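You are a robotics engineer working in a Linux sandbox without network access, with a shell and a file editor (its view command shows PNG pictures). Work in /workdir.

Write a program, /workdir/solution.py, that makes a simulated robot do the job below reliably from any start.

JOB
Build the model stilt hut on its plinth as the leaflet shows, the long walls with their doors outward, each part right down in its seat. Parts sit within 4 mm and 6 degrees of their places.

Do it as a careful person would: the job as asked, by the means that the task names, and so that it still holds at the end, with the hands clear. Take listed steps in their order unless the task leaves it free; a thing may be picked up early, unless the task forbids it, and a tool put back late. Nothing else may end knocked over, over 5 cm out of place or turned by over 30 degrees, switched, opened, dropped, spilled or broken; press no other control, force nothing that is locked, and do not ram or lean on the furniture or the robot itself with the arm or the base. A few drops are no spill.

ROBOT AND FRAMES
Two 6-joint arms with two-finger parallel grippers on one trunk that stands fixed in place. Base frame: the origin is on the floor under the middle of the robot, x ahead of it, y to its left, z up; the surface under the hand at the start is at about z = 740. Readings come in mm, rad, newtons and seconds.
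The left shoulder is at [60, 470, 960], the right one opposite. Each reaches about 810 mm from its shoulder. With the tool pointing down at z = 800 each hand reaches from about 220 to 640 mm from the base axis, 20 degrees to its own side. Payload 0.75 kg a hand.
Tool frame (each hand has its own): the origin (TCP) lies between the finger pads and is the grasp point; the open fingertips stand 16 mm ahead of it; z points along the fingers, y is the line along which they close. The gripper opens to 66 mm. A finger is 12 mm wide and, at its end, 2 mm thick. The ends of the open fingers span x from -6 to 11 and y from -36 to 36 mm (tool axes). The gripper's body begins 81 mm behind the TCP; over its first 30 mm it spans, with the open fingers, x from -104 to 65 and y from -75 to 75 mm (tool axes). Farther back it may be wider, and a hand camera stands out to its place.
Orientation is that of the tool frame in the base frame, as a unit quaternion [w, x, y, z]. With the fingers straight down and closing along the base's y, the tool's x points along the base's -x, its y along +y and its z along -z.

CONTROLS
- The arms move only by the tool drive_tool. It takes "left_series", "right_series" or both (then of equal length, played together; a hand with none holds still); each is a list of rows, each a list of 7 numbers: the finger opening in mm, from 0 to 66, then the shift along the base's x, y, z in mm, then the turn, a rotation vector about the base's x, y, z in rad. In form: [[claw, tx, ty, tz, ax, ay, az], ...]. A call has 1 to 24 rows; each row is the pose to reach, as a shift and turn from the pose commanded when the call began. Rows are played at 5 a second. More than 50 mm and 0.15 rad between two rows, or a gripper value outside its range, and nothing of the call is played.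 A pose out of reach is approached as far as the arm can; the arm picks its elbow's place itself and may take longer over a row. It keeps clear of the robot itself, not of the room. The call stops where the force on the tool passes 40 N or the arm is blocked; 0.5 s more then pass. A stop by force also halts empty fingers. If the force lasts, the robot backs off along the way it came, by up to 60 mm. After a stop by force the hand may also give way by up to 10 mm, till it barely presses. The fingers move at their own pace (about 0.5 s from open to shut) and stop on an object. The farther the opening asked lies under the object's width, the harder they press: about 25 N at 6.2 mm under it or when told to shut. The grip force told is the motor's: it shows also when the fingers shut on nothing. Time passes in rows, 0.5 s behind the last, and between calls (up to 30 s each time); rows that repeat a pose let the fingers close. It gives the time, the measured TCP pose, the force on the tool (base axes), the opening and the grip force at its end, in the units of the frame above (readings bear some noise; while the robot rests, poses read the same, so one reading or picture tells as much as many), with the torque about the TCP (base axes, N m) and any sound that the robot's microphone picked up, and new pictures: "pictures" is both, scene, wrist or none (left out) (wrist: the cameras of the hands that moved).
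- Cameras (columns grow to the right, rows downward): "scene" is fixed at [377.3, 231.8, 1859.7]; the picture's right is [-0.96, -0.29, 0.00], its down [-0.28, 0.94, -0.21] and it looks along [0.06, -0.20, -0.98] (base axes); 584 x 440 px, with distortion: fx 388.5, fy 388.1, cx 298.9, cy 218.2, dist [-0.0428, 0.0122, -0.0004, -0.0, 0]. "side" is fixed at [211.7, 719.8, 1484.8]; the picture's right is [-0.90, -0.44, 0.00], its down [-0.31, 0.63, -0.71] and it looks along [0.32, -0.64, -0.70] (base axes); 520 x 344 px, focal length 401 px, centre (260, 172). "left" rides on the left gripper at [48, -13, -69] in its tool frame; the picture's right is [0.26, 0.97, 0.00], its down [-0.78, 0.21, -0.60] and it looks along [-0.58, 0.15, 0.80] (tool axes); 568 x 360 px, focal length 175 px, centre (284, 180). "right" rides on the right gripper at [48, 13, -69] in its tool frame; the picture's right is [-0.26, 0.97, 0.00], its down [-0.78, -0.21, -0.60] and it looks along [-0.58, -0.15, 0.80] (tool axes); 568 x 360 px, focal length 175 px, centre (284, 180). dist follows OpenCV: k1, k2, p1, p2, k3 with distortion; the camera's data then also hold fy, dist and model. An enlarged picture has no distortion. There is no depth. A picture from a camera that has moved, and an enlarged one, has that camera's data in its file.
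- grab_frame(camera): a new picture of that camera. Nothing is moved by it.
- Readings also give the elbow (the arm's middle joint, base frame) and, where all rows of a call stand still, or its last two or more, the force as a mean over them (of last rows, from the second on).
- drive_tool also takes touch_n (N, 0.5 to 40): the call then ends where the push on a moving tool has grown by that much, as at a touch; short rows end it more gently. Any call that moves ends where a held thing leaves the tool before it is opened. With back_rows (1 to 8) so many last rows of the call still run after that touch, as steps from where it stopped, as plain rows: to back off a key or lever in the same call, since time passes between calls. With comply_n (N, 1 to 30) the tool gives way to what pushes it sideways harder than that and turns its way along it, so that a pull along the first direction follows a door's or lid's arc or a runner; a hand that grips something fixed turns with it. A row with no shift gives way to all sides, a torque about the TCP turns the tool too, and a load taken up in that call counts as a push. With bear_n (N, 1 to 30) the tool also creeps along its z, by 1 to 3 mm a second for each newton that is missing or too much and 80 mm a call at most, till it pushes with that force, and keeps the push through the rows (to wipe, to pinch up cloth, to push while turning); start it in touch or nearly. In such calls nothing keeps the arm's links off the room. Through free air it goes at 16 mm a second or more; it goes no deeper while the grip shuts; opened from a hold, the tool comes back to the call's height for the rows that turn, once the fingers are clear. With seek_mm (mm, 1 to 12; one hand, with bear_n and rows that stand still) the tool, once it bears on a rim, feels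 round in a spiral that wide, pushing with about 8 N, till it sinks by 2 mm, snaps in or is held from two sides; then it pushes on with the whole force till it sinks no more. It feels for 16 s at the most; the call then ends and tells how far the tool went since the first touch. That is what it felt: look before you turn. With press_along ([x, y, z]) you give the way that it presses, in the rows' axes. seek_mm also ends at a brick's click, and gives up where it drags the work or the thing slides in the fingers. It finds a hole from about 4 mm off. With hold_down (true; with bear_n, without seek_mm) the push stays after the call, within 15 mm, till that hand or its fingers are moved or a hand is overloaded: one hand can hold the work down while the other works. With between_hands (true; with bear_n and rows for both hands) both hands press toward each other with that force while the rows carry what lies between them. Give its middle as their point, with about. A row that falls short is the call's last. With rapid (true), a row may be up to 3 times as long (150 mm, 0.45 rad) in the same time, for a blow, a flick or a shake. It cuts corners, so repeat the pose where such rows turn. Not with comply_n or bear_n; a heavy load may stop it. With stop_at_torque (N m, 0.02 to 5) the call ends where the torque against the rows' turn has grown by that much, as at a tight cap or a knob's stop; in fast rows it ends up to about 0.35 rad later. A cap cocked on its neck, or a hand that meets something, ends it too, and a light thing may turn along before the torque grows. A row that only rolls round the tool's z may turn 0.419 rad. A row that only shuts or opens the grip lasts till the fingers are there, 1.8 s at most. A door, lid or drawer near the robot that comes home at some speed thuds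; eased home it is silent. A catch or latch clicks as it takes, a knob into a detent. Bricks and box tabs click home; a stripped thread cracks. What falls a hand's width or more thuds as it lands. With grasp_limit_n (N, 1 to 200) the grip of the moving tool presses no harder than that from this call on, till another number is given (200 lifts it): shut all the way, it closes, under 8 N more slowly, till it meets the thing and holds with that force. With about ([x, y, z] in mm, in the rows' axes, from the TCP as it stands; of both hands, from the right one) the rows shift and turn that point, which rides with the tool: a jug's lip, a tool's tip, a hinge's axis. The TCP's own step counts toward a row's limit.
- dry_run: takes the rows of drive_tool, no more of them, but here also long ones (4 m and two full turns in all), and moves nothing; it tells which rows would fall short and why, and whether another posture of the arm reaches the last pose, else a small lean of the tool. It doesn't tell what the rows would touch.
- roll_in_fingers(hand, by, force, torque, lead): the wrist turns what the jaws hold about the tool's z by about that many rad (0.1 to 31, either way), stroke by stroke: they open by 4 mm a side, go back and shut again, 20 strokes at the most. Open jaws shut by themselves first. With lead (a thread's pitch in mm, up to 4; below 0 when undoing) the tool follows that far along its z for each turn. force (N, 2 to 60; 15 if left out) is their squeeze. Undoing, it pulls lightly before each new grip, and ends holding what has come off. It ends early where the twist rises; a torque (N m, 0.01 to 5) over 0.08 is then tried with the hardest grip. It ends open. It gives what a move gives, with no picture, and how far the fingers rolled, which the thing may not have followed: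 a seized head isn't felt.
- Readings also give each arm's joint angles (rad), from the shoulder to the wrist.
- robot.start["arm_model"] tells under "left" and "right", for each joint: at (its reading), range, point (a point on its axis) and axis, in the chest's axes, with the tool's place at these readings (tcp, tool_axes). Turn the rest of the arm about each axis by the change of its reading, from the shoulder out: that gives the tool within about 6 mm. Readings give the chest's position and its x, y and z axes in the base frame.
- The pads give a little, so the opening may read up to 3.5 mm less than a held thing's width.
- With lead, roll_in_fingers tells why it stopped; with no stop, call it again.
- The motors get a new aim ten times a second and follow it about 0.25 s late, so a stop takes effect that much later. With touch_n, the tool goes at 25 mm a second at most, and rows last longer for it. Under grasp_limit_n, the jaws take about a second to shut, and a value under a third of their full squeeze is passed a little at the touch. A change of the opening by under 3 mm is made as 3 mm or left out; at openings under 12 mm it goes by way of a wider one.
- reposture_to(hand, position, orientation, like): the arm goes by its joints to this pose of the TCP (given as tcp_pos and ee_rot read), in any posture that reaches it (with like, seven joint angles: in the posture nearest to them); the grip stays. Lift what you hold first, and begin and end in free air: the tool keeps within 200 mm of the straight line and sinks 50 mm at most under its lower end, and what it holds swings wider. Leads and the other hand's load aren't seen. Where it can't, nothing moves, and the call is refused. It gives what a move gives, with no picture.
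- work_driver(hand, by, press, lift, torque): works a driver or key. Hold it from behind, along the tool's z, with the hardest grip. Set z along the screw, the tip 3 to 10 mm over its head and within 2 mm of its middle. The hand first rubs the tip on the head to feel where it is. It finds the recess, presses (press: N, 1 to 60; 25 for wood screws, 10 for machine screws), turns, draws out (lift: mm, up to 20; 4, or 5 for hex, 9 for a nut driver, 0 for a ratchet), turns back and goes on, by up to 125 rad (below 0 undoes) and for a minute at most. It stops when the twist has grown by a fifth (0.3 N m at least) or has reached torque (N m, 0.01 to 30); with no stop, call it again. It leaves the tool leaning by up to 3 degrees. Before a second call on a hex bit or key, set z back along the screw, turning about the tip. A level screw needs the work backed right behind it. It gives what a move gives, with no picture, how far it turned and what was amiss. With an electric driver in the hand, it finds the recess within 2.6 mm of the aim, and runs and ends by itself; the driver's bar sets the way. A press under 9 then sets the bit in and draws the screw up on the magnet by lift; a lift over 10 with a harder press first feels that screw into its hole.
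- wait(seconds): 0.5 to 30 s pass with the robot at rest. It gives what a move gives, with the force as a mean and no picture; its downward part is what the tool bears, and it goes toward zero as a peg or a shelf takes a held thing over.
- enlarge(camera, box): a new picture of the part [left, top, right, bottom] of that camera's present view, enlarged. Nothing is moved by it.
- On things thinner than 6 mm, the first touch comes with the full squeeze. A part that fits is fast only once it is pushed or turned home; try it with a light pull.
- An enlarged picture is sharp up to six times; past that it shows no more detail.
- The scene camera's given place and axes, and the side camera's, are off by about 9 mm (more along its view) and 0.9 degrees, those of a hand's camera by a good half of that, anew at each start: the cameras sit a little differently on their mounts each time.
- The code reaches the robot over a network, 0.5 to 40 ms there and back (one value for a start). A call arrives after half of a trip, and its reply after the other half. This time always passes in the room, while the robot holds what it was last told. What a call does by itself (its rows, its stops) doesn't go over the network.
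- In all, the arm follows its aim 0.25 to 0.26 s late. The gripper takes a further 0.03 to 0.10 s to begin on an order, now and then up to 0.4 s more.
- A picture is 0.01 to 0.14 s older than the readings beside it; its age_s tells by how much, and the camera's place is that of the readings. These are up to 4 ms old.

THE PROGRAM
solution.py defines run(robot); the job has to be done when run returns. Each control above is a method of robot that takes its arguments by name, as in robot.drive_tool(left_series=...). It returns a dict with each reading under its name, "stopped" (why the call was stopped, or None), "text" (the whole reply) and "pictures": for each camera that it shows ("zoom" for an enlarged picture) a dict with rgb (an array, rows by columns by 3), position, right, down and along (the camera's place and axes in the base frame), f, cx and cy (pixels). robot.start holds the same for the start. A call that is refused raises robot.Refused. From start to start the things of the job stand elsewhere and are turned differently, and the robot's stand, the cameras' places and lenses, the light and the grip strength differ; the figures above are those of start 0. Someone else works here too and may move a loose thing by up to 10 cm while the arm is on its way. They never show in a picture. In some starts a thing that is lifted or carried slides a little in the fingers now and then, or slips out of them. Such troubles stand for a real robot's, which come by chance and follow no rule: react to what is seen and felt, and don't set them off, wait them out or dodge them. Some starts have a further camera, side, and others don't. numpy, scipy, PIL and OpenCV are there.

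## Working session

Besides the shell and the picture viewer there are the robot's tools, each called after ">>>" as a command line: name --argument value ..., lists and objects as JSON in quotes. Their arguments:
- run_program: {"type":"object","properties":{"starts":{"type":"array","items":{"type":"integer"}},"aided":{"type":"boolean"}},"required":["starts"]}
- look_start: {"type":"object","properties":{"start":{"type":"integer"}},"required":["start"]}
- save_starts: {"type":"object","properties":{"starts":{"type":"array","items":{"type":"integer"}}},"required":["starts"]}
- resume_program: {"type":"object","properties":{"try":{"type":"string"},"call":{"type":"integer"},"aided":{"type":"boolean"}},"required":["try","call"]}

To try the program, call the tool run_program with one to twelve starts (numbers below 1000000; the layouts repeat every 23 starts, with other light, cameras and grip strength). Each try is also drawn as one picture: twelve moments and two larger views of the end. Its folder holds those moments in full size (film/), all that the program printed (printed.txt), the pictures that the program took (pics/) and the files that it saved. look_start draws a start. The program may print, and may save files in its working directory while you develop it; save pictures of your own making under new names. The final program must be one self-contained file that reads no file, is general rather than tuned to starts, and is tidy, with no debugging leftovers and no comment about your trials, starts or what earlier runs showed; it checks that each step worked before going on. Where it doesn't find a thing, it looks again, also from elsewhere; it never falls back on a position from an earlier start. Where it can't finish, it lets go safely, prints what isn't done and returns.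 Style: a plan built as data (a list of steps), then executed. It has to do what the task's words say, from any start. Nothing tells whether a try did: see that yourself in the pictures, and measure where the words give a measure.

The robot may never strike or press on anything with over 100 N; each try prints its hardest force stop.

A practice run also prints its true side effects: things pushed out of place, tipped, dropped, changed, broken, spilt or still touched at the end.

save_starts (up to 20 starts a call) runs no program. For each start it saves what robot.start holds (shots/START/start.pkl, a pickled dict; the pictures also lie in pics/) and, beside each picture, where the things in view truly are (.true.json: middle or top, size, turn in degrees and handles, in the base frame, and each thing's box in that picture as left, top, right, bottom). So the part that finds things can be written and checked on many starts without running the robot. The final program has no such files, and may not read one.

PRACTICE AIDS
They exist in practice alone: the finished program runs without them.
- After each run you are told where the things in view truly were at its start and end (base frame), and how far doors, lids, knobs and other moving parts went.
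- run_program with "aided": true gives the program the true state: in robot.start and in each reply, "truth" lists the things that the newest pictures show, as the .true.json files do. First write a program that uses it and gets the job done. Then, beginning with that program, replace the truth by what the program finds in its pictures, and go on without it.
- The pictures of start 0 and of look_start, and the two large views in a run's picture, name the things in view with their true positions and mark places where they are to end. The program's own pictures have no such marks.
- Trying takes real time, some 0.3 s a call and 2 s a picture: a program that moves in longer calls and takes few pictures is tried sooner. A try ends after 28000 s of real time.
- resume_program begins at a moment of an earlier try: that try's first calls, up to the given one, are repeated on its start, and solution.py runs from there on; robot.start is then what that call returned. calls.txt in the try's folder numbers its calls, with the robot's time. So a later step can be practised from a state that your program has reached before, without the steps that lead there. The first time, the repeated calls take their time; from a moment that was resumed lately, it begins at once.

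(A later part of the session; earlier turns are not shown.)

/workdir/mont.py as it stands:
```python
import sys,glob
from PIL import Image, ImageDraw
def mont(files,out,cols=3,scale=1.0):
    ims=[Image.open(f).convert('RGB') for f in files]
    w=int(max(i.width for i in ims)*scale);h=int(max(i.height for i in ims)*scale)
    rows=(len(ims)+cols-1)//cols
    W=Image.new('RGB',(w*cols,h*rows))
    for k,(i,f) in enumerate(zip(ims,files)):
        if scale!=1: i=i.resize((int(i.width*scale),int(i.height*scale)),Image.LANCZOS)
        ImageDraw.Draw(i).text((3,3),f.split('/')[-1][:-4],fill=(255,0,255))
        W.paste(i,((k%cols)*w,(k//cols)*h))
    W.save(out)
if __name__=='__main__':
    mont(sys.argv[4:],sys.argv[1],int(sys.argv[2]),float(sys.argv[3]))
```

View /workdir/runs/086_start285/film.png

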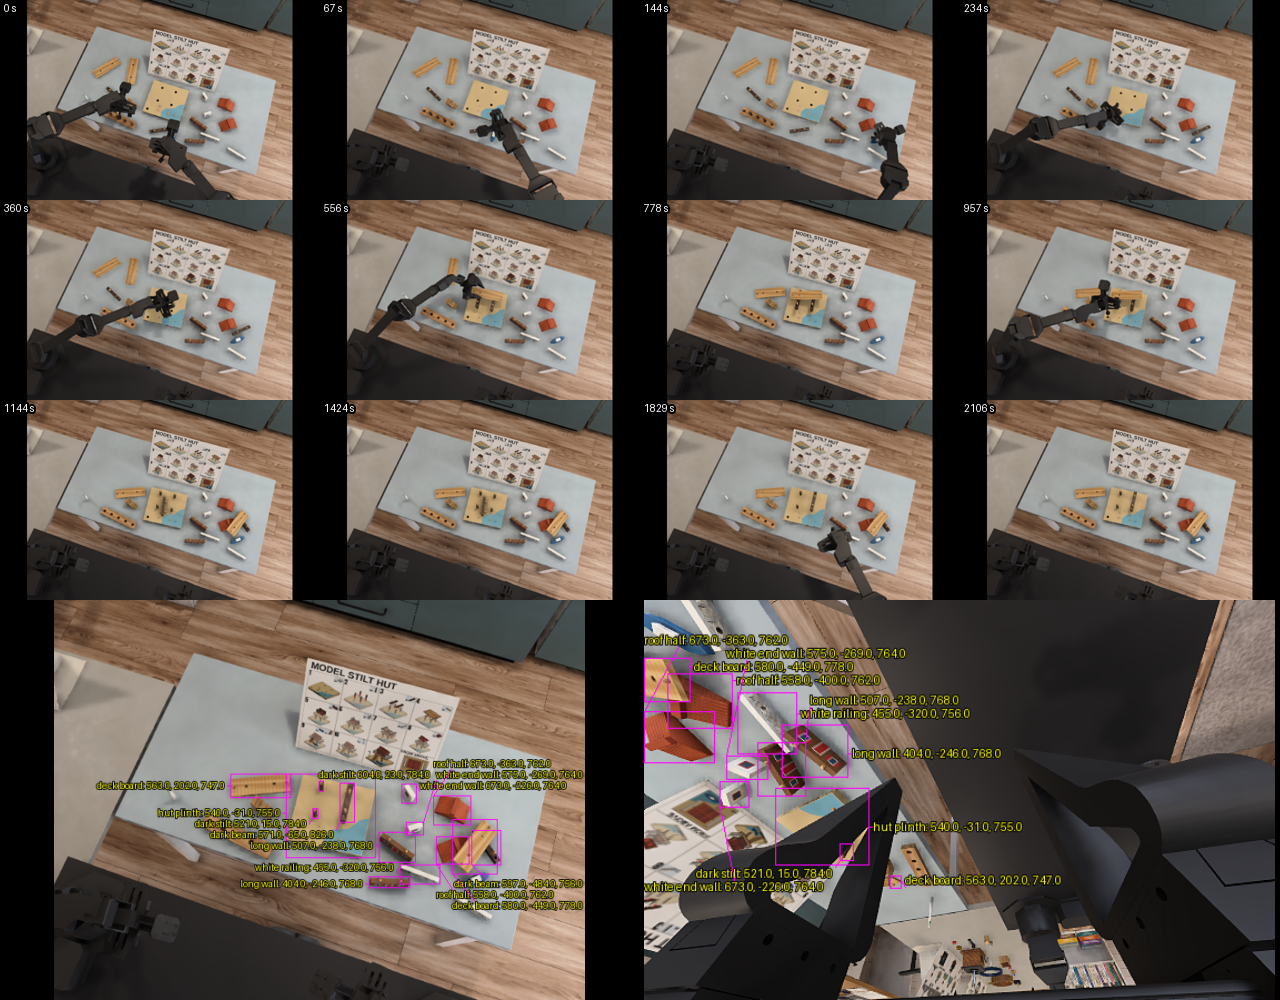

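```bash
cd /workdir; python3 - <<'E'
import glob,os,re
for r in ('086_start283','086_start285'):
    calls=[l.split() for l in open(f'runs/{r}/calls.txt') if l.split() and l.split()[0].isdigit()]
    pc=[c for c in calls if c[3] in('grab_frame','enlarge')]
    pics=sorted((int(os.path.basename(f).split('_')[0]),os.path.basename(f)) for f in glob.glob(f'runs/{r}/pics/*.png'))
    print(r,len(calls),len(pc),len(pics),pics[:8])
    print([(c[0],c[1],p[1]) for c,p in zip(pc[::-1],pics[::-1])][::-1][:3])
    if r.endswith('283'): print([(c[0],c[1],p[1]) for c,p in zip(pc[::-1],pics[::-1]) if 440<float(c[1])<560][::-1])
    else: print([(c[0],c[1],p[1][:-4]) for c,p in zip(pc[::-1],pics[::-1]) if 480<float(c[1])<1150 and 'zoom' in p[1]][::-1])
E
```

```text
086_start283 932 436 440 [(0, '000_left.png'), (0, '000_right.png'), (0, '000_scene.png'), (0, '000_side.png'), (3, '003_scene.png'), (4, '004_zoom.png'), (5, '005_zoom.png'), (6, '006_zoom.png')]
[('3', '3.4', '003_scene.png'), ('4', '3.4', '004_zoom.png'), ('5', '3.4', '005_zoom.png')]
[('432', '441.0', '468_left.png'), ('433', '441.0', '469_zoom.png'), ('437', '444.6', '473_left.png'), ('438', '444.6', '474_zoom.png'), ('440', '448.6', '476_left.png'), ('441', '448.6', '477_zoom.png'), ('444', '450.5', '480_left.png'), ('445', '450.5', '481_zoom.png'), ('456', '463.9', '493_left.png'), ('457', '463.9', '494_zoom.png'), ('461', '467.9', '498_left.png'), ('462', '468.0', '499_zoom.png'), ('470', '473.3', '507_left.png'), ('471', '473.3', '508_zoom.png'), ('475', '477.3', '512_left.png'), ('476', '477.4', '513_zoom.png'), ('479', '483.6', '516_left.png'), ('480', '483.6', '517_zoom.png'), ('484', '486.2', '521_left.png'), ('485', '486.2', '522_zoom.png'), ('495', '498.1', '533_left.png'), ('496', '498.2', '534_zoom.png'),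 ('500', '501.9', '538_left.png'), ('501', '501.9', '539_zoom.png'), ('521', '516.2', '560_left.png'), ('522', '516.2', '561_zoom.png'), ('526', '520.9', '565_left.png'), ('527', '520.9', '566_zoom.png'), ('529', '525.6', '568_left.png'), ('530', '525.6', '569_zoom.png'), ('532', '529.3', '571_left.png'), ('533', '529.3', '572_zoom.png'), ('534', '529.6', '573_left.png'), ('535', '529.6', '574_zoom.png'), ('537', '534.1', '576_left.png'), ('538', '534.1', '577_zoom.png'), ('539', '534.5', '578_left.png'), ('540', '534.5', '579_zoom.png'), ('541', '534.8', '580_left.png'), ('542', '534.8', '581_zoom.png'), ('543', '535.0', '582_left.png'), ('544', '535.0', '583_zoom.png'), ('545', '535.3', '584_left.png'), ('546', '535.3', '585_zoom.png'), ('547', '535.5', '586_left.png'), ('548', '535.5', '587_zoom.png'), ('549', '535.7', '588_left.png'), ('550', '535.8', '589_zoom.png'), ('551', '536.0', '590_left.png'), ('552', '536.0', '591_zoom.png'), ('553', '536.2', '592_left.png'), ('554', '536.2', '593_zoom.png'), ('558', '542.9', '598_scene.png'), ('559', '542.9', '599_zoom.png'), ('560', '542.9', '600_zoom.png'), ('561', '542.9', '601_zoom.png'), ('562', '542.9', '602_zoom.png'), ('563', '542.9', '603_zoom.png'), ('564', '543.0', '604_zoom.png'), ('566', '558.2', '606_right.png'), ('567', '558.2', '607_zoom.png')]
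086_start285 1538 779 783 [(0, '000_left.png'), (0, '000_right.png'), (0, '000_scene.png'), (0, '000_side.png'), (3, '003_scene.png'), (4, '004_zoom.png'), (5, '005_zoom.png'), (6, '006_zoom.png')]
[('3', '3.2', '003_scene.png'), ('4', '3.3', '004_zoom.png'), ('5', '3.3', '005_zoom.png')]
[('444', '499.0', '480_zoom'), ('450', '503.4', '487_zoom'), ('463', '512.2', '500_zoom'), ('468', '516.5', '505_zoom'), ('473', '525.2', '510_zoom'), ('474', '525.3', '511_zoom'), ('480', '528.5', '518_zoom'), ('481', '528.7', '519_zoom'), ('490', '540.1', '528_zoom'), ('496', '544.5', '534_zoom'), ('511', '555.0', '549_zoom'), ('516', '558.8', '555_zoom'), ('520', '566.9', '559_zoom'), ('521', '567.0', '560_zoom'), ('527', '570.3', '566_zoom'), ('528', '570.4', '567_zoom'), ('540', '586.9', '580_zoom'), ('546', '591.7', '586_zoom'), ('553', '596.0', '593_zoom'), ('557', '600.4', '597_zoom'), ('562', '604.5', '602_zoom'), ('569', '608.5', '609_zoom'), ('573', '612.9', '613_zoom'), ('578', '616.9', '618_zoom'), ('583', '619.5', '624_zoom'), ('588', '623.1', '629_zoom'), ('592', '632.9', '633_zoom'), ('594', '633.3', '635_zoom'), ('597', '637.7', '638_zoom'), ('599', '638.0', '640_zoom'), ('601', '638.3', '642_zoom'), ('603', '638.5', '644_zoom'), ('605', '638.8', '646_zoom'), ('607', '639.0', '648_zoom'), ('609', '639.2', '650_zoom'), ('611', '639.5', '652_zoom'), ('613', '639.7', '654_zoom'), ('619', '648.2', '660_zoom'), ('620', '648.2', '661_zoom'), ('621', '648.2', '662_zoom'), ('622', '648.3', '663_zoom'), ('623', '648.3', '664_zoom'), ('624', '648.4', '665_zoom'), ('625', '648.4', '666_zoom'), ('626', '648.5', '667_zoom'), ('627', '648.5', '668_zoom'), ('628', '648.6', '669_zoom'), ('631', '653.6', '672_zoom'), ('632', '654.0', '673_zoom'), ('635', '658.7', '676_zoom'), ('638', '664.3',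 '679_zoom'), ('640', '664.7', '681_zoom'), ('643', '670.3', '684_zoom'), ('646', '673.5', '687_zoom'), ('650', '682.8', '692_zoom'), ('655', '694.5', '697_zoom'), ('656', '694.9', '698_zoom'), ('660', '696.6', '702_zoom'), ('661', '697.0', '703_zoom'), ('674', '709.0', '716_zoom'), ('678', '714.6', '720_zoom'), ('695', '735.2', '738_zoom'), ('696', '735.2', '739_zoom'), ('697', '735.3', '740_zoom'), ('698', '735.3', '741_zoom'), ('699', '735.4', '742_zoom'), ('700', '735.4', '743_zoom'), ('701', '735.5', '744_zoom'), ('702', '735.5', '745_zoom'), ('703', '735.6', '746_zoom'), ('704', '735.6', '747_zoom'), ('707', '741.1', '750_zoom'), ('708', '741.4', '751_zoom'), ('712', '750.5', '755_zoom'), ('716', '760.1', '759_zoom'), ('718', '760.5', '761_zoom'), ('722', '770.0', '765_zoom'), ('724', '770.4', '767_zoom'), ('726', '770.5', '769_zoom'), ('728', '770.8', '771_zoom'), ('730', '771.0', '773_zoom'), ('732', '771.2', '775_zoom'), ('734', '771.4', '777_zoom'), ('736', '771.6', '779_zoom'), ('738', '771.8', '781_zoom'), ('743', '778.1', '787_zoom'), ('744', '778.2', '788_zoom'), ('745', '778.2', '789_zoom'), ('746', '778.2', '790_zoom'), ('747', '778.3', '791_zoom'), ('748', '778.3', '792_zoom'), ('749', '778.4', '793_zoom'), ('750', '778.4', '794_zoom'), ('751', '778.5', '795_zoom'), ('752', '778.5', '796_zoom'), ('755', '784.0', '799_zoom'), ('756', '784.3', '800_zoom'), ('759', '786.7', '803_zoom'), ('762', '791.5', '806_zoom'), ('764', '791.8', '808_zoom'), ('767', '795.0', '811_zoom'), ('769', '795.3', '813_zoom'), ('771', '795.5', '815_zoom'), ('773', '795.7', '817_zoom'), ('778', '801.8', '822_zoom'), ('779', '801.9', '823_zoom'), ('780', '801.9', '824_zoom'), ('781', '802.0', '825_zoom'), ('782', '802.0', '826_zoom'), ('783', '802.0', '827_zoom'), ('784', '802.1',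 '828_zoom'), ('785', '802.1', '829_zoom'), ('786', '802.2', '830_zoom'), ('787', '802.2', '831_zoom'), ('790', '808.2', '834_zoom'), ('794', '814.9', '838_zoom'), ('799', '826.9', '843_zoom'), ('801', '827.2', '845_zoom'), ('804', '832.8', '848_zoom'), ('806', '833.2', '850_zoom'), ('808', '833.4', '852_zoom'), ('810', '833.7', '854_zoom'), ('812', '833.9', '856_zoom'), ('814', '834.2', '858_zoom'), ('816', '834.5', '860_zoom'), ('818', '834.7', '862_zoom'), ('820', '835.0', '864_zoom'), ('825', '841.3', '869_zoom'), ('826', '841.4', '870_zoom'), ('827', '841.4', '871_zoom'), ('828', '841.5', '872_zoom'), ('829', '841.5', '873_zoom'), ('830', '841.5', '874_zoom'), ('831', '841.6', '875_zoom'), ('832', '841.6', '876_zoom'), ('833', '841.7', '877_zoom'), ('834', '841.7', '878_zoom'), ('837', '847.5', '881_zoom'), ('841', '857.1', '885_zoom'), ('842', '857.1', '886_zoom'), ('843', '857.2', '887_zoom'), ('844', '857.2', '888_zoom'), ('847', '866.0', '891_zoom'), ('851', '870.0', '895_zoom'), ('852', '870.1', '896_zoom'), ('853', '870.1', '897_zoom'), ('854', '870.2', '898_zoom'), ('857', '897.1', '902_zoom'), ('861', '902.6', '906_zoom'), ('862', '902.7', '907_zoom'), ('863', '902.7', '908_zoom'), ('864', '902.8', '909_zoom'), ('869', '917.4', '914_zoom'), ('870', '917.4', '915_zoom'), ('871', '917.5', '916_zoom'), ('875', '929.4', '920_zoom'), ('880', '936.7', '925_zoom'), ('881', '936.8', '926_zoom'), ('882', '936.8', '927_zoom'), ('883', '936.9', '928_zoom'), ('887', '959.2', '933_zoom'), ('892', '969.2', '938_zoom'), ('893', '969.3', '939_zoom'), ('894', '969.3', '940_zoom'), ('895', '969.4', '941_zoom'), ('899', '984.4', '945_zoom'), ('904', '993.4', '950_zoom'), ('905', '993.4', '951_zoom'), ('906', '993.4', '952_zoom'), ('907', '993.5', '953_zoom'), ('911', '1012.6',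 '958_zoom'), ('917', '1024.2', '964_zoom'), ('918', '1024.3', '965_zoom'), ('919', '1024.3', '966_zoom'), ('920', '1024.4', '967_zoom'), ('925', '1039.1', '972_zoom'), ('926', '1039.2', '973_zoom'), ('927', '1039.2', '974_zoom'), ('931', '1050.1', '978_zoom'), ('935', '1055.4', '982_zoom'), ('936', '1055.5', '983_zoom'), ('937', '1055.5', '984_zoom'), ('938', '1055.6', '985_zoom'), ('942', '1072.0', '990_zoom'), ('946', '1081.3', '994_zoom'), ('950', '1087.0', '998_zoom'), ('954', '1088.8', '1002_zoom'), ('968', '1106.5', '1016_zoom'), ('976', '1111.5', '1024_zoom'), ('990', '1123.5', '1038_zoom'), ('995', '1136.9', '1044_zoom'), ('1000', '1143.9', '1049_zoom'), ('1001', '1144.0', '1050_zoom'), ('1002', '1144.0', '1051_zoom'), ('1003', '1144.0', '1052_zoom'), ('1004', '1144.1', '1053_zoom'), ('1005', '1144.1', '1054_zoom'), ('1006', '1144.2', '1055_zoom'), ('1007', '1144.2', '1056_zoom'), ('1008', '1144.3', '1057_zoom'), ('1009', '1144.3', '1058_zoom')]
```

```bash
cd /workdir; P=runs/086_start283/pics; python3 mont.py v/a.jpg 3 0.8 $P/522_zoom.png $P/534_zoom.png $P/539_zoom.png $P/561_zoom.png $P/566_zoom.png $P/569_zoom.png $P/538_left.png $P/560_left.png $P/565_left.png; P=runs/086_start285/pics; python3 mont.py v/b.jpg 4 0.65 $(for i in 528 534 549 555 580 586 593 597 602 609 613 618 624 629 633 638; do echo $P/${i}_zoom.png; done)
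```

```text
(no output)
```

View /workdir/v/a.jpg

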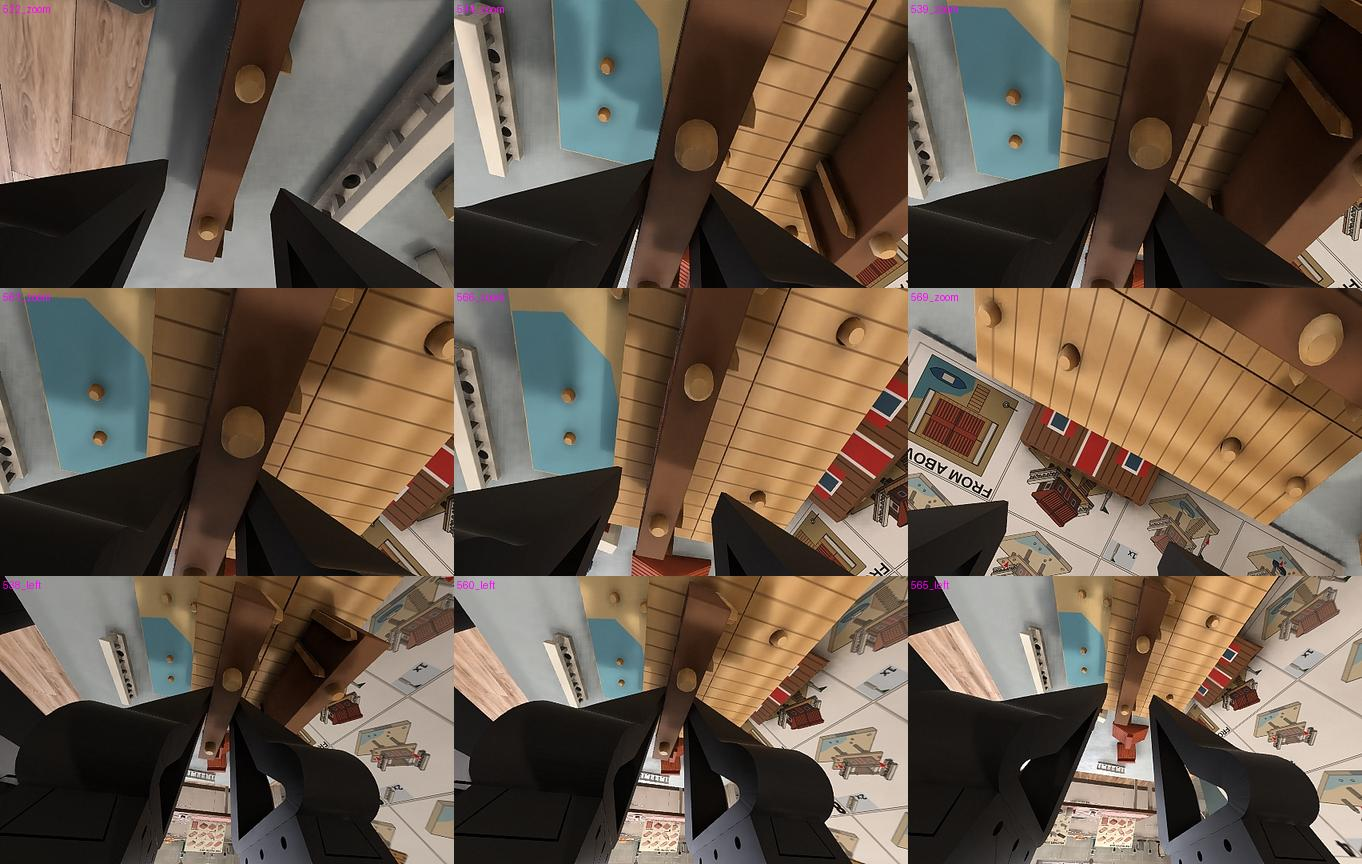

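View /workdir/v/b.jpg

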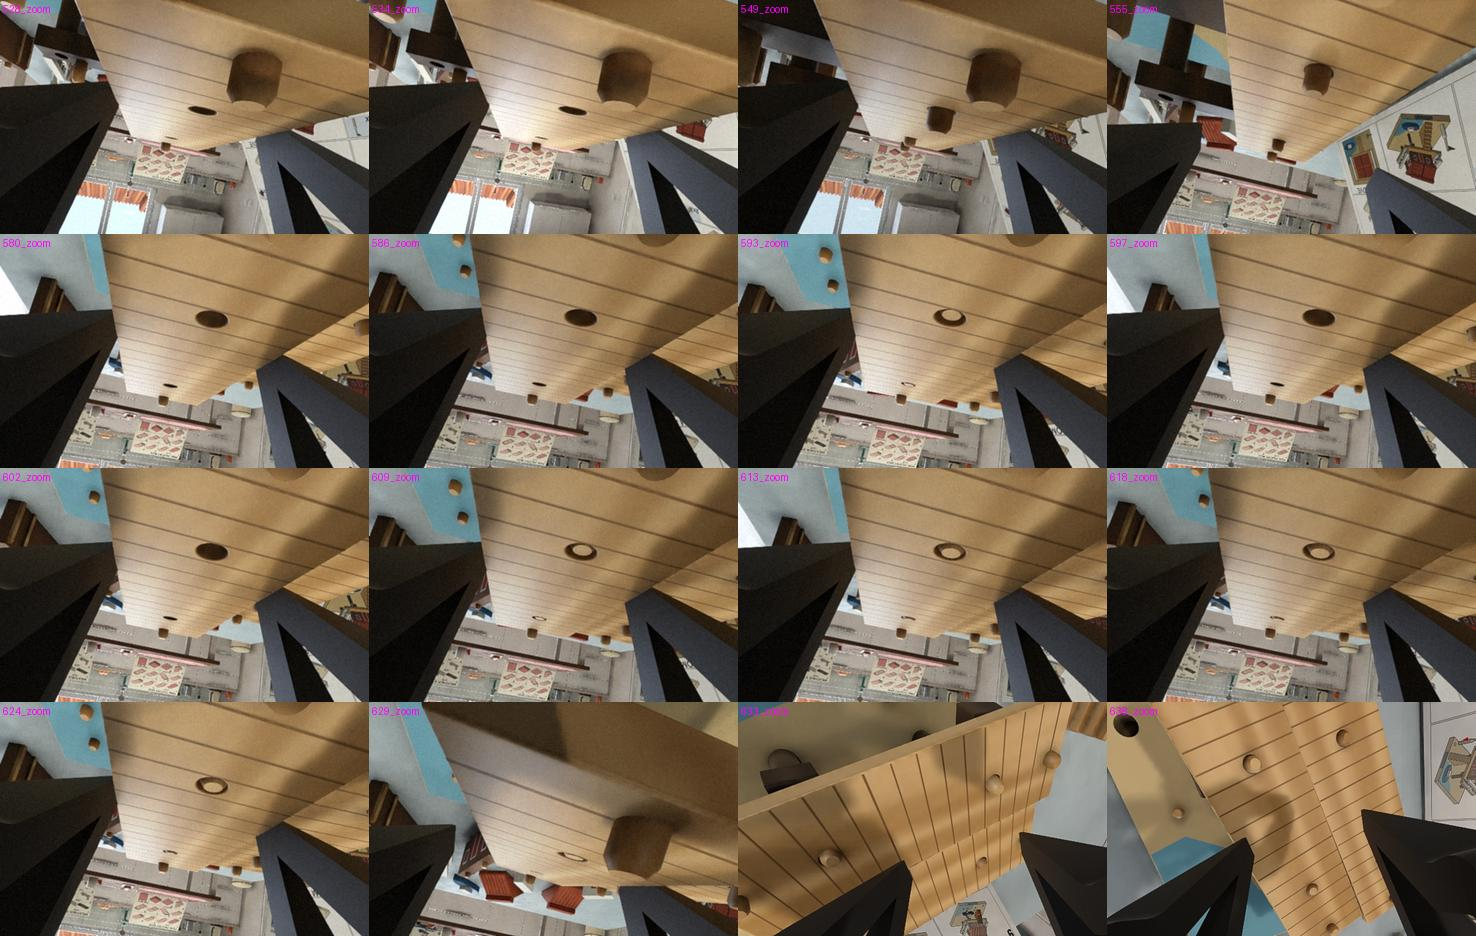

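```bash
cd /workdir; cat dev/m3_kit.py
```

```text
from m2_solid import *
# ---------------------------------------------------------------- the kit (mm; each part stands on z = 0)

TABLE_Z = 740.0
PLINTH_TOP, SOCKET_DEPTH = 24.1, 18.0
HUT_X, HUT_Y = -4.5, 27.5
SPAN, HALF_BAY, RAIL_X = 42.1, 28.6, 79.3
STILT_TOP, BEAM_TOP, DECK_TOP, WALL_TOP, RIB_TOP = 66.0, 13.7, 7.7, 49.8, 46.0
FLAG_SOCKET = (-87.6, -80.8)
BOAT_PEGS, STAIR_PEGS = [(39.9, -70.6), (71.9, -70.6)], [(-24.6, -42.7), (-24.6, -70.8)]
STAIRS_AT = (-24.6, -62.8)
BOTH = (-1, 1)


def peg(x, y, foot, top):
    return turned(x, y, [(foot, 8.0), (top - 2.3, 8.0), (top, 5.3)], "peg")


def hole(x, y, z, diameter):
    return patch(circle(x, y, diameter), z + 0.02, "hole")


def plinth_solids():
    shore = [(110, 12.5), (83.2, -0.1), (57.2, -32.5), (13.45, -44.8), (-6, -73.2), (0.8, -102.5)]
    sockets = [(HUT_X + i * SPAN, HUT_Y + j * SPAN) for i in BOTH for j in BOTH] + [FLAG_SOCKET]
    return ([box(-110, 110, -102.5, 102.5, 0, PLINTH_TOP, "sand")]
            + [patch([(110, -102.5)] + bay, PLINTH_TOP, "water") for bay in (shore[:3], shore[2:])]
            + [hole(x, y, PLINTH_TOP, 14.5) for x, y in sockets]
            + [peg(x, y, PLINTH_TOP, PLINTH_TOP + 7) for x, y in BOAT_PEGS + STAIR_PEGS])


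def stilt_solids():
    return [turned(0, 0, [(0, 11.2), (2.3, 13.9), (STILT_TOP, 13.9)], "dark"), peg(0, 0, STILT_TOP, 77)]


def beam_solids():
    return ([box(-8.95, 8.95, -56.6, 56.6, 0, BEAM_TOP, "dark")] + [hole(0, s * SPAN, BEAM_TOP, 8.7) for s in BOTH]
            + [peg(0, s * HALF_BAY, BEAM_TOP, 29.4) for s in BOTH])


def deck_solids():
    return ([box(-88.2, 88.2, -28.15, 28.15, 0, DECK_TOP, "deck")] + [hole(s * SPAN, 0, DECK_TOP, 8.7) for s in BOTH]
            + [peg(s * RAIL_X, 0, DECK_TOP, 15.05) for s in BOTH])


def wall_solids():
    face = 7.05
    solids = [box(-53.9, 53.9, -face, face, 0, WALL_TOP, "wall"),
              panel(1, -face, -9.8, 9.8, 0.4, 39.4, "white"), panel(1, -face, -7.4, 7.4, 0.4, 36.9, "frame", 2)]
    for s in BOTH:
        solids += [peg(s * HALF_BAY, 0, WALL_TOP, 57.3),
                   box(s * 30.7, s * 34.4, face, 10.55, 0, RIB_TOP, "rib"),
                   box(s * 49.85, s * 53.3, face, 10.55, 0, RIB_TOP, "rib"),
                   panel(1, -face, s * 18.4, s * 45.5, 17.1, 37.8, "frame"),
                   panel(1, -face, s * 24.7, s * 39.15, 17.1, 37.8, "white", 2),
                   panel(1, -face, s * 26.6, s * 37.25, 19.0, 35.9, "pane", 3)]
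    return solids


def end_solids():
    return [box(-6.95, 6.95, -20.65, 20.65, 0, 49, "white")] + [panel(0, s * 6.95, -9, 9, 17.2, 37.3, "frame") for s in BOTH]


def railing_solids():
    posts = [box(-2.25, 2.25, y - 2.25, y + 2.25, 7.6, 24.1, "shaded") for y in (0, 17.1, -17.1, 40.3, -40.3, 52.4, -52.4)]
    return ([box(-5.85, 5.85, -55, 55, 24.1, 31.8, "white"), box(-8, 8, -55, 55, 0, 7.6, "shaded")]
            + [hole(0, s * HALF_BAY, 7.6, 8.7) for s in BOTH] + posts)


def roof_solids():
    gable = [(-47.2, 0), (47.2, 0), (47.2, 8.7), (6.8, 33.9), (-6.8, 33.9), (-47.2, 8.7)]
    return [Solid([[(s * 27.85, y, z) for y, z in gable] for s in BOTH], "red"), box(-27.6, 27.6, -6.8, 6.8, 33.9, 44.4, "red")]


def boat_solids():
    side = [(1, 0), (0.74, 0.68), (0.44, 1), (-0.44, 1), (-0.74, 0.68)]
    hull = [(s * 45.9 * a, s * 13 * b) for s in BOTH for a, b in side]
    return [Solid([ring(hull, 0), ring(hull, 14.1)], "blue", round_=True), box(-13.8, 13.8, -7.8, 7.8, 14.1, 23.2, "white")]


def stairs_solids():
    return [box(-15, 15, -30.2 + 8.66 * i, 30.2, 9.87 * i, 9.87 * (i + 1), "deck") for i in range(7)]


def flag_solids():
    pennant = Solid([[(-3, s, 93.4), (-3, s, 109), (-29.9, s, 101.2)] for s in BOTH], "green", berth=2.5)
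    return [turned(0, 0, [(0, 11.2), (2.3, 13.8), (60.6, 13.8), (68.9, 6.6)], "white"), turned(0, 0, [(68.9, 6.6), (111.9, 6.6)], "white"), pennant]


def rack_solids():
    return [box(-110.25, 110.25, -22.05, 22.05, 0, 17.7, "rack")] + [hole(46 * i, 0, 17.7, 15.7) for i in range(-2, 3)]


def leaflet_solids():
    board = [(0, 2.5), (3, 0.5), (153, 259), (150, 261)]
    return [Solid([[(x, s * 212, z) for x, z in board] for s in BOTH], "paper")]


def table_solids():
    return [box(-300, 300, -600, 600, -25, 0, "table")]


SHAPES = {name: Shape(make()) for name, make in dict(
    plinth=plinth_solids, rack=rack_solids, stilt=stilt_solids, beam=beam_solids, deck=deck_solids, wall=wall_solids,
    end=end_solids, railing=railing_solids, roof=roof_solids, boat=boat_solids, stairs=stairs_solids,
    flag=flag_solids, leaflet=leaflet_solids, table=table_solids).items()}
TWOFOLD = {"rack", "stilt", "beam", "deck", "end", "railing", "roof", "boat"}
KIT = dict(deck=2, roof=2, beam=2, wall=2, stairs=1, boat=1, railing=2, end=2, flag=1, stilt=4)
RACK_FLOOR = 4.0
SIDES, ENDS, TOP = [(1, 0, 0), (-1, 0, 0)], [(0, 1, 0), (0, -1, 0)], [(0, 0, 1)]
OTHER_FACES = dict(
    stilt=SIDES[:1], flag=[(math.cos(a * DEG), math.sin(a * DEG), 0) for a in (-101, -54, 0, 54, 101)], beam=SIDES + ENDS,
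    deck=[(0, 0.3, 1)], wall=ENDS + SIDES, end=SIDES + ENDS + TOP, railing=SIDES + ENDS + TOP, boat=ENDS + TOP,
    roof=SIDES + [(0, 1, 1), (0, -1, 1)], stairs=SIDES + [(0, 1, 0), (0, -1, 1)])


def resting(shape, down):
    """The pose in which a shape rests on the table, on the firm face of its hull that looks most nearly this way."""
    normals, offsets = shape.hull[:, :3], shape.hull[:, 3]
    feet = shape.centre - normals * (normals @ shape.centre + offsets)[:, None]
    firm = shape.hull[(feet @ normals.T + offsets).max(1) < 0.01]
    face = firm[np.argmax(firm[:, :3] @ down)]
    return pose((0, 0, TABLE_Z - face[3]), Rotation.align_vectors([-UP], [face[:3]])[0].as_matrix())


STANDING = upright(0, 0, TABLE_Z)
RESTS = {kind: [STANDING] + [resting(SHAPES[kind], down) for down in faces] for kind, faces in OTHER_FACES.items()}


class Seat:
    """A part's place on the plinth, how deep it sinks into it, and the seats that guide it at points (x, y).

    On its way down the part passes gates: a height and the play along x and y there. A part that would
    tip its neighbours if the hand took it all the way is left to slide home from some height."""

    def __init__(self, label, kind, x, y, z, depth, guides=(), yaw=0.0):
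        self.label, self.kind, self.depth, self.guides = label, kind, depth, guides
        self.place, self.part, self.spare = upright(x, y, z, yaw), None, min(depth - 4.5, 38.0)
        self.tippy, self.push = kind == "railing", dict(railing=3.0, end=4.0).get(kind, 6.5)
        self.slide = dict(railing=2.5, end=20.0).get(kind, 0.0)
        self.gates = [(depth, (9.0, 0.9)), (RIB_TOP, (0.8, 9.0))] if kind == "end" else [(depth, (1.4, 1.4))]
        self.top = max(s.corners[:, 2].max() for s in SHAPES[kind].solids if (s.corners[:, :2].min(0) * s.corners[:, :2].max(0) < 0).all())
        turns = 24 if kind == "stilt" else 2 if kind in TWOFOLD else 1
        self.variants = [self.place @ upright(0, 0, 0, 2 * math.pi * i / turns) for i in range(turns)]


def leaflet_stages():
    """The seats, grouped and ordered as the leaflet's steps."""
    across, along = {-1: "left", 1: "right"}, {-1: "front", 1: "back"}
    foot = PLINTH_TOP - SOCKET_DEPTH
    floor = foot + STILT_TOP + BEAM_TOP + DECK_TOP
    at = lambda x, y: (HUT_X + x, HUT_Y + y)
    stilts = {(i, j): Seat(f"{along[j]} {across[i]} stilt", "stilt", *at(i * SPAN, j * SPAN), foot, SOCKET_DEPTH)
              for i in BOTH for j in BOTH}
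    beams = {i: Seat(f"{across[i]} beam", "beam", *at(i * SPAN, 0), foot + STILT_TOP, 11.0,
                     [(stilts[i, j], at(i * SPAN, j * SPAN)) for j in BOTH]) for i in BOTH}
    on_beams = lambda j: [(beams[i], at(i * SPAN, j * HALF_BAY)) for i in BOTH]
    decks = {j: Seat(f"{along[j]} deck board", "deck", *at(0, j * HALF_BAY), floor - DECK_TOP, 15.7, on_beams(j)) for j in BOTH}
    walls = {j: Seat(f"{along[j]} long wall", "wall", *at(0, j * HALF_BAY), floor, 8.0, on_beams(j), (j + 1) * math.pi / 2)
             for j in BOTH}
    between = lambda guides, x: [(guides[j], at(x, j * HALF_BAY)) for j in BOTH]
    ends = [Seat(f"{across[i]} end wall", "end", *at(i * SPAN, 0), floor, WALL_TOP, between(walls, i * SPAN)) for i in BOTH]
    railings = [Seat(f"{across[i]} railing", "railing", *at(i * RAIL_X, 0), floor, 7.35, between(decks, i * RAIL_X)) for i in BOTH]
    roofs = [Seat(f"{across[i]} roof half", "roof", *at(i * HALF_BAY, 0), floor + WALL_TOP, 7.5, between(walls, i * HALF_BAY))
             for i in BOTH]
    yard = [Seat("boat", "boat", *np.mean(BOAT_PEGS, 0), PLINTH_TOP, 7.0), Seat("stairs", "stairs", *STAIRS_AT, PLINTH_TOP, 7.0)]
    flag = [Seat("flagpole", "flag", *FLAG_SOCKET, foot, SOCKET_DEPTH)]
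    return [list(stilts.values()), list(beams.values()), list(decks.values()), list(walls.values()), ends, railings, roofs, yard, flag]


CLEARING = Shape([box(-110, 110, -110, 110, 0, 50, "table", drawn=False)])
SWEPT = Shape([box(-120, 120, -113, 113, 0, 50, "table", drawn=False)])
HANDOVER = Body("handover", Shape([box(250, 420, -130, 130, 0, 50, "table", drawn=False)]), STANDING)
PLATFORM = Body("platform", Shape([box(-300, 195, -620, 620, 700, 838, "black", drawn=False)]), np.eye(4))


class Relief:
    """The height of all that stands on the table, on a grid of millimetres."""

    def __init__(self, bodies, low=(100, -760), size=(880, 1520)):
        self.low, self.grown = np.array(low), {0: np.full(size, TABLE_Z, np.float32)}
        for body in bodies:
            world = body.world
            for solid in body.shape.solids:
                if not solid.paint:
                    self.raise_by(solid, world)

    def raise_by(self, solid, world):
        corners, height = apply(world, solid.corners)[:, :2] - self.low, self.grown[0]
        ends = corners.min(0) - solid.berth, corners.max(0) + 1 + solid.berth
        first, last = (np.clip(np.rint(end), 0, height.shape).astype(int) for end in ends)
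        x, y = np.meshgrid(*(np.arange(a, b, dtype=np.float32) + c for a, b, c in zip(first, last, self.low)), indexing="ij")
        top, bottom = np.full(x.shape, np.inf), np.full(x.shape, -np.inf)
        normals = solid.normals @ world[:3, :3].T
        for normal, offset in zip(normals, solid.offsets + solid.berth * np.hypot(normals[:, 0], normals[:, 1])):
            level = (offset + normal @ world[:3, 3] - normal[0] * x - normal[1] * y) / math.copysign(max(abs(normal[2]), 1e-6), normal[2])
            top, bottom = (np.minimum(top, level), bottom) if math.copysign(1, normal[2]) > 0 else (top, np.maximum(bottom, level))
        cells = height[first[0]:last[0], first[1]:last[1]]
        cells[top >= bottom] = np.maximum(cells, top)[top >= bottom]

    def heights(self, points, margin):
        """The greatest height within a margin round each point."""
        pitch = 1 if margin < 9 else 4
        if margin not in self.grown:
            cells = cv2.dilate(self.grown[0], np.ones((pitch, pitch)))[pitch // 2::pitch, pitch // 2::pitch]
            self.grown[margin] = cv2.dilate(cells, cv2.getStructuringElement(cv2.MORPH_ELLIPSE, (2 * (margin // pitch) + 1,) * 2))
        height = self.grown[margin]
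        x, y = (np.clip(((points[..., i] - self.low[i] + 0.5) / pitch).astype(np.int32), 0, height.shape[i] - 1) for i in (0, 1))
        return height[x, y]

    def lift(self, points, margin, over):
        """By how much each cloud of points has to rise to keep a margin sideways and another one upward."""
        return (self.heights(points, margin) + over - points[..., 2]).max(-1)

    def overhang(self, shape, place):
        """How far the weight of a shape at a place hangs outside the points at which it is borne."""
        points = apply(place, shape.start)
        gaps = points[:, 2] - self.heights(points, 4)
        borne = cv2.convexHull(points[gaps < max(gaps.min(), 0) + 5, :2].astype(np.float32))
        return max(-cv2.pointPolygonTest(borne, apply(place, shape.centre)[:2].tolist(), True), 0)
```

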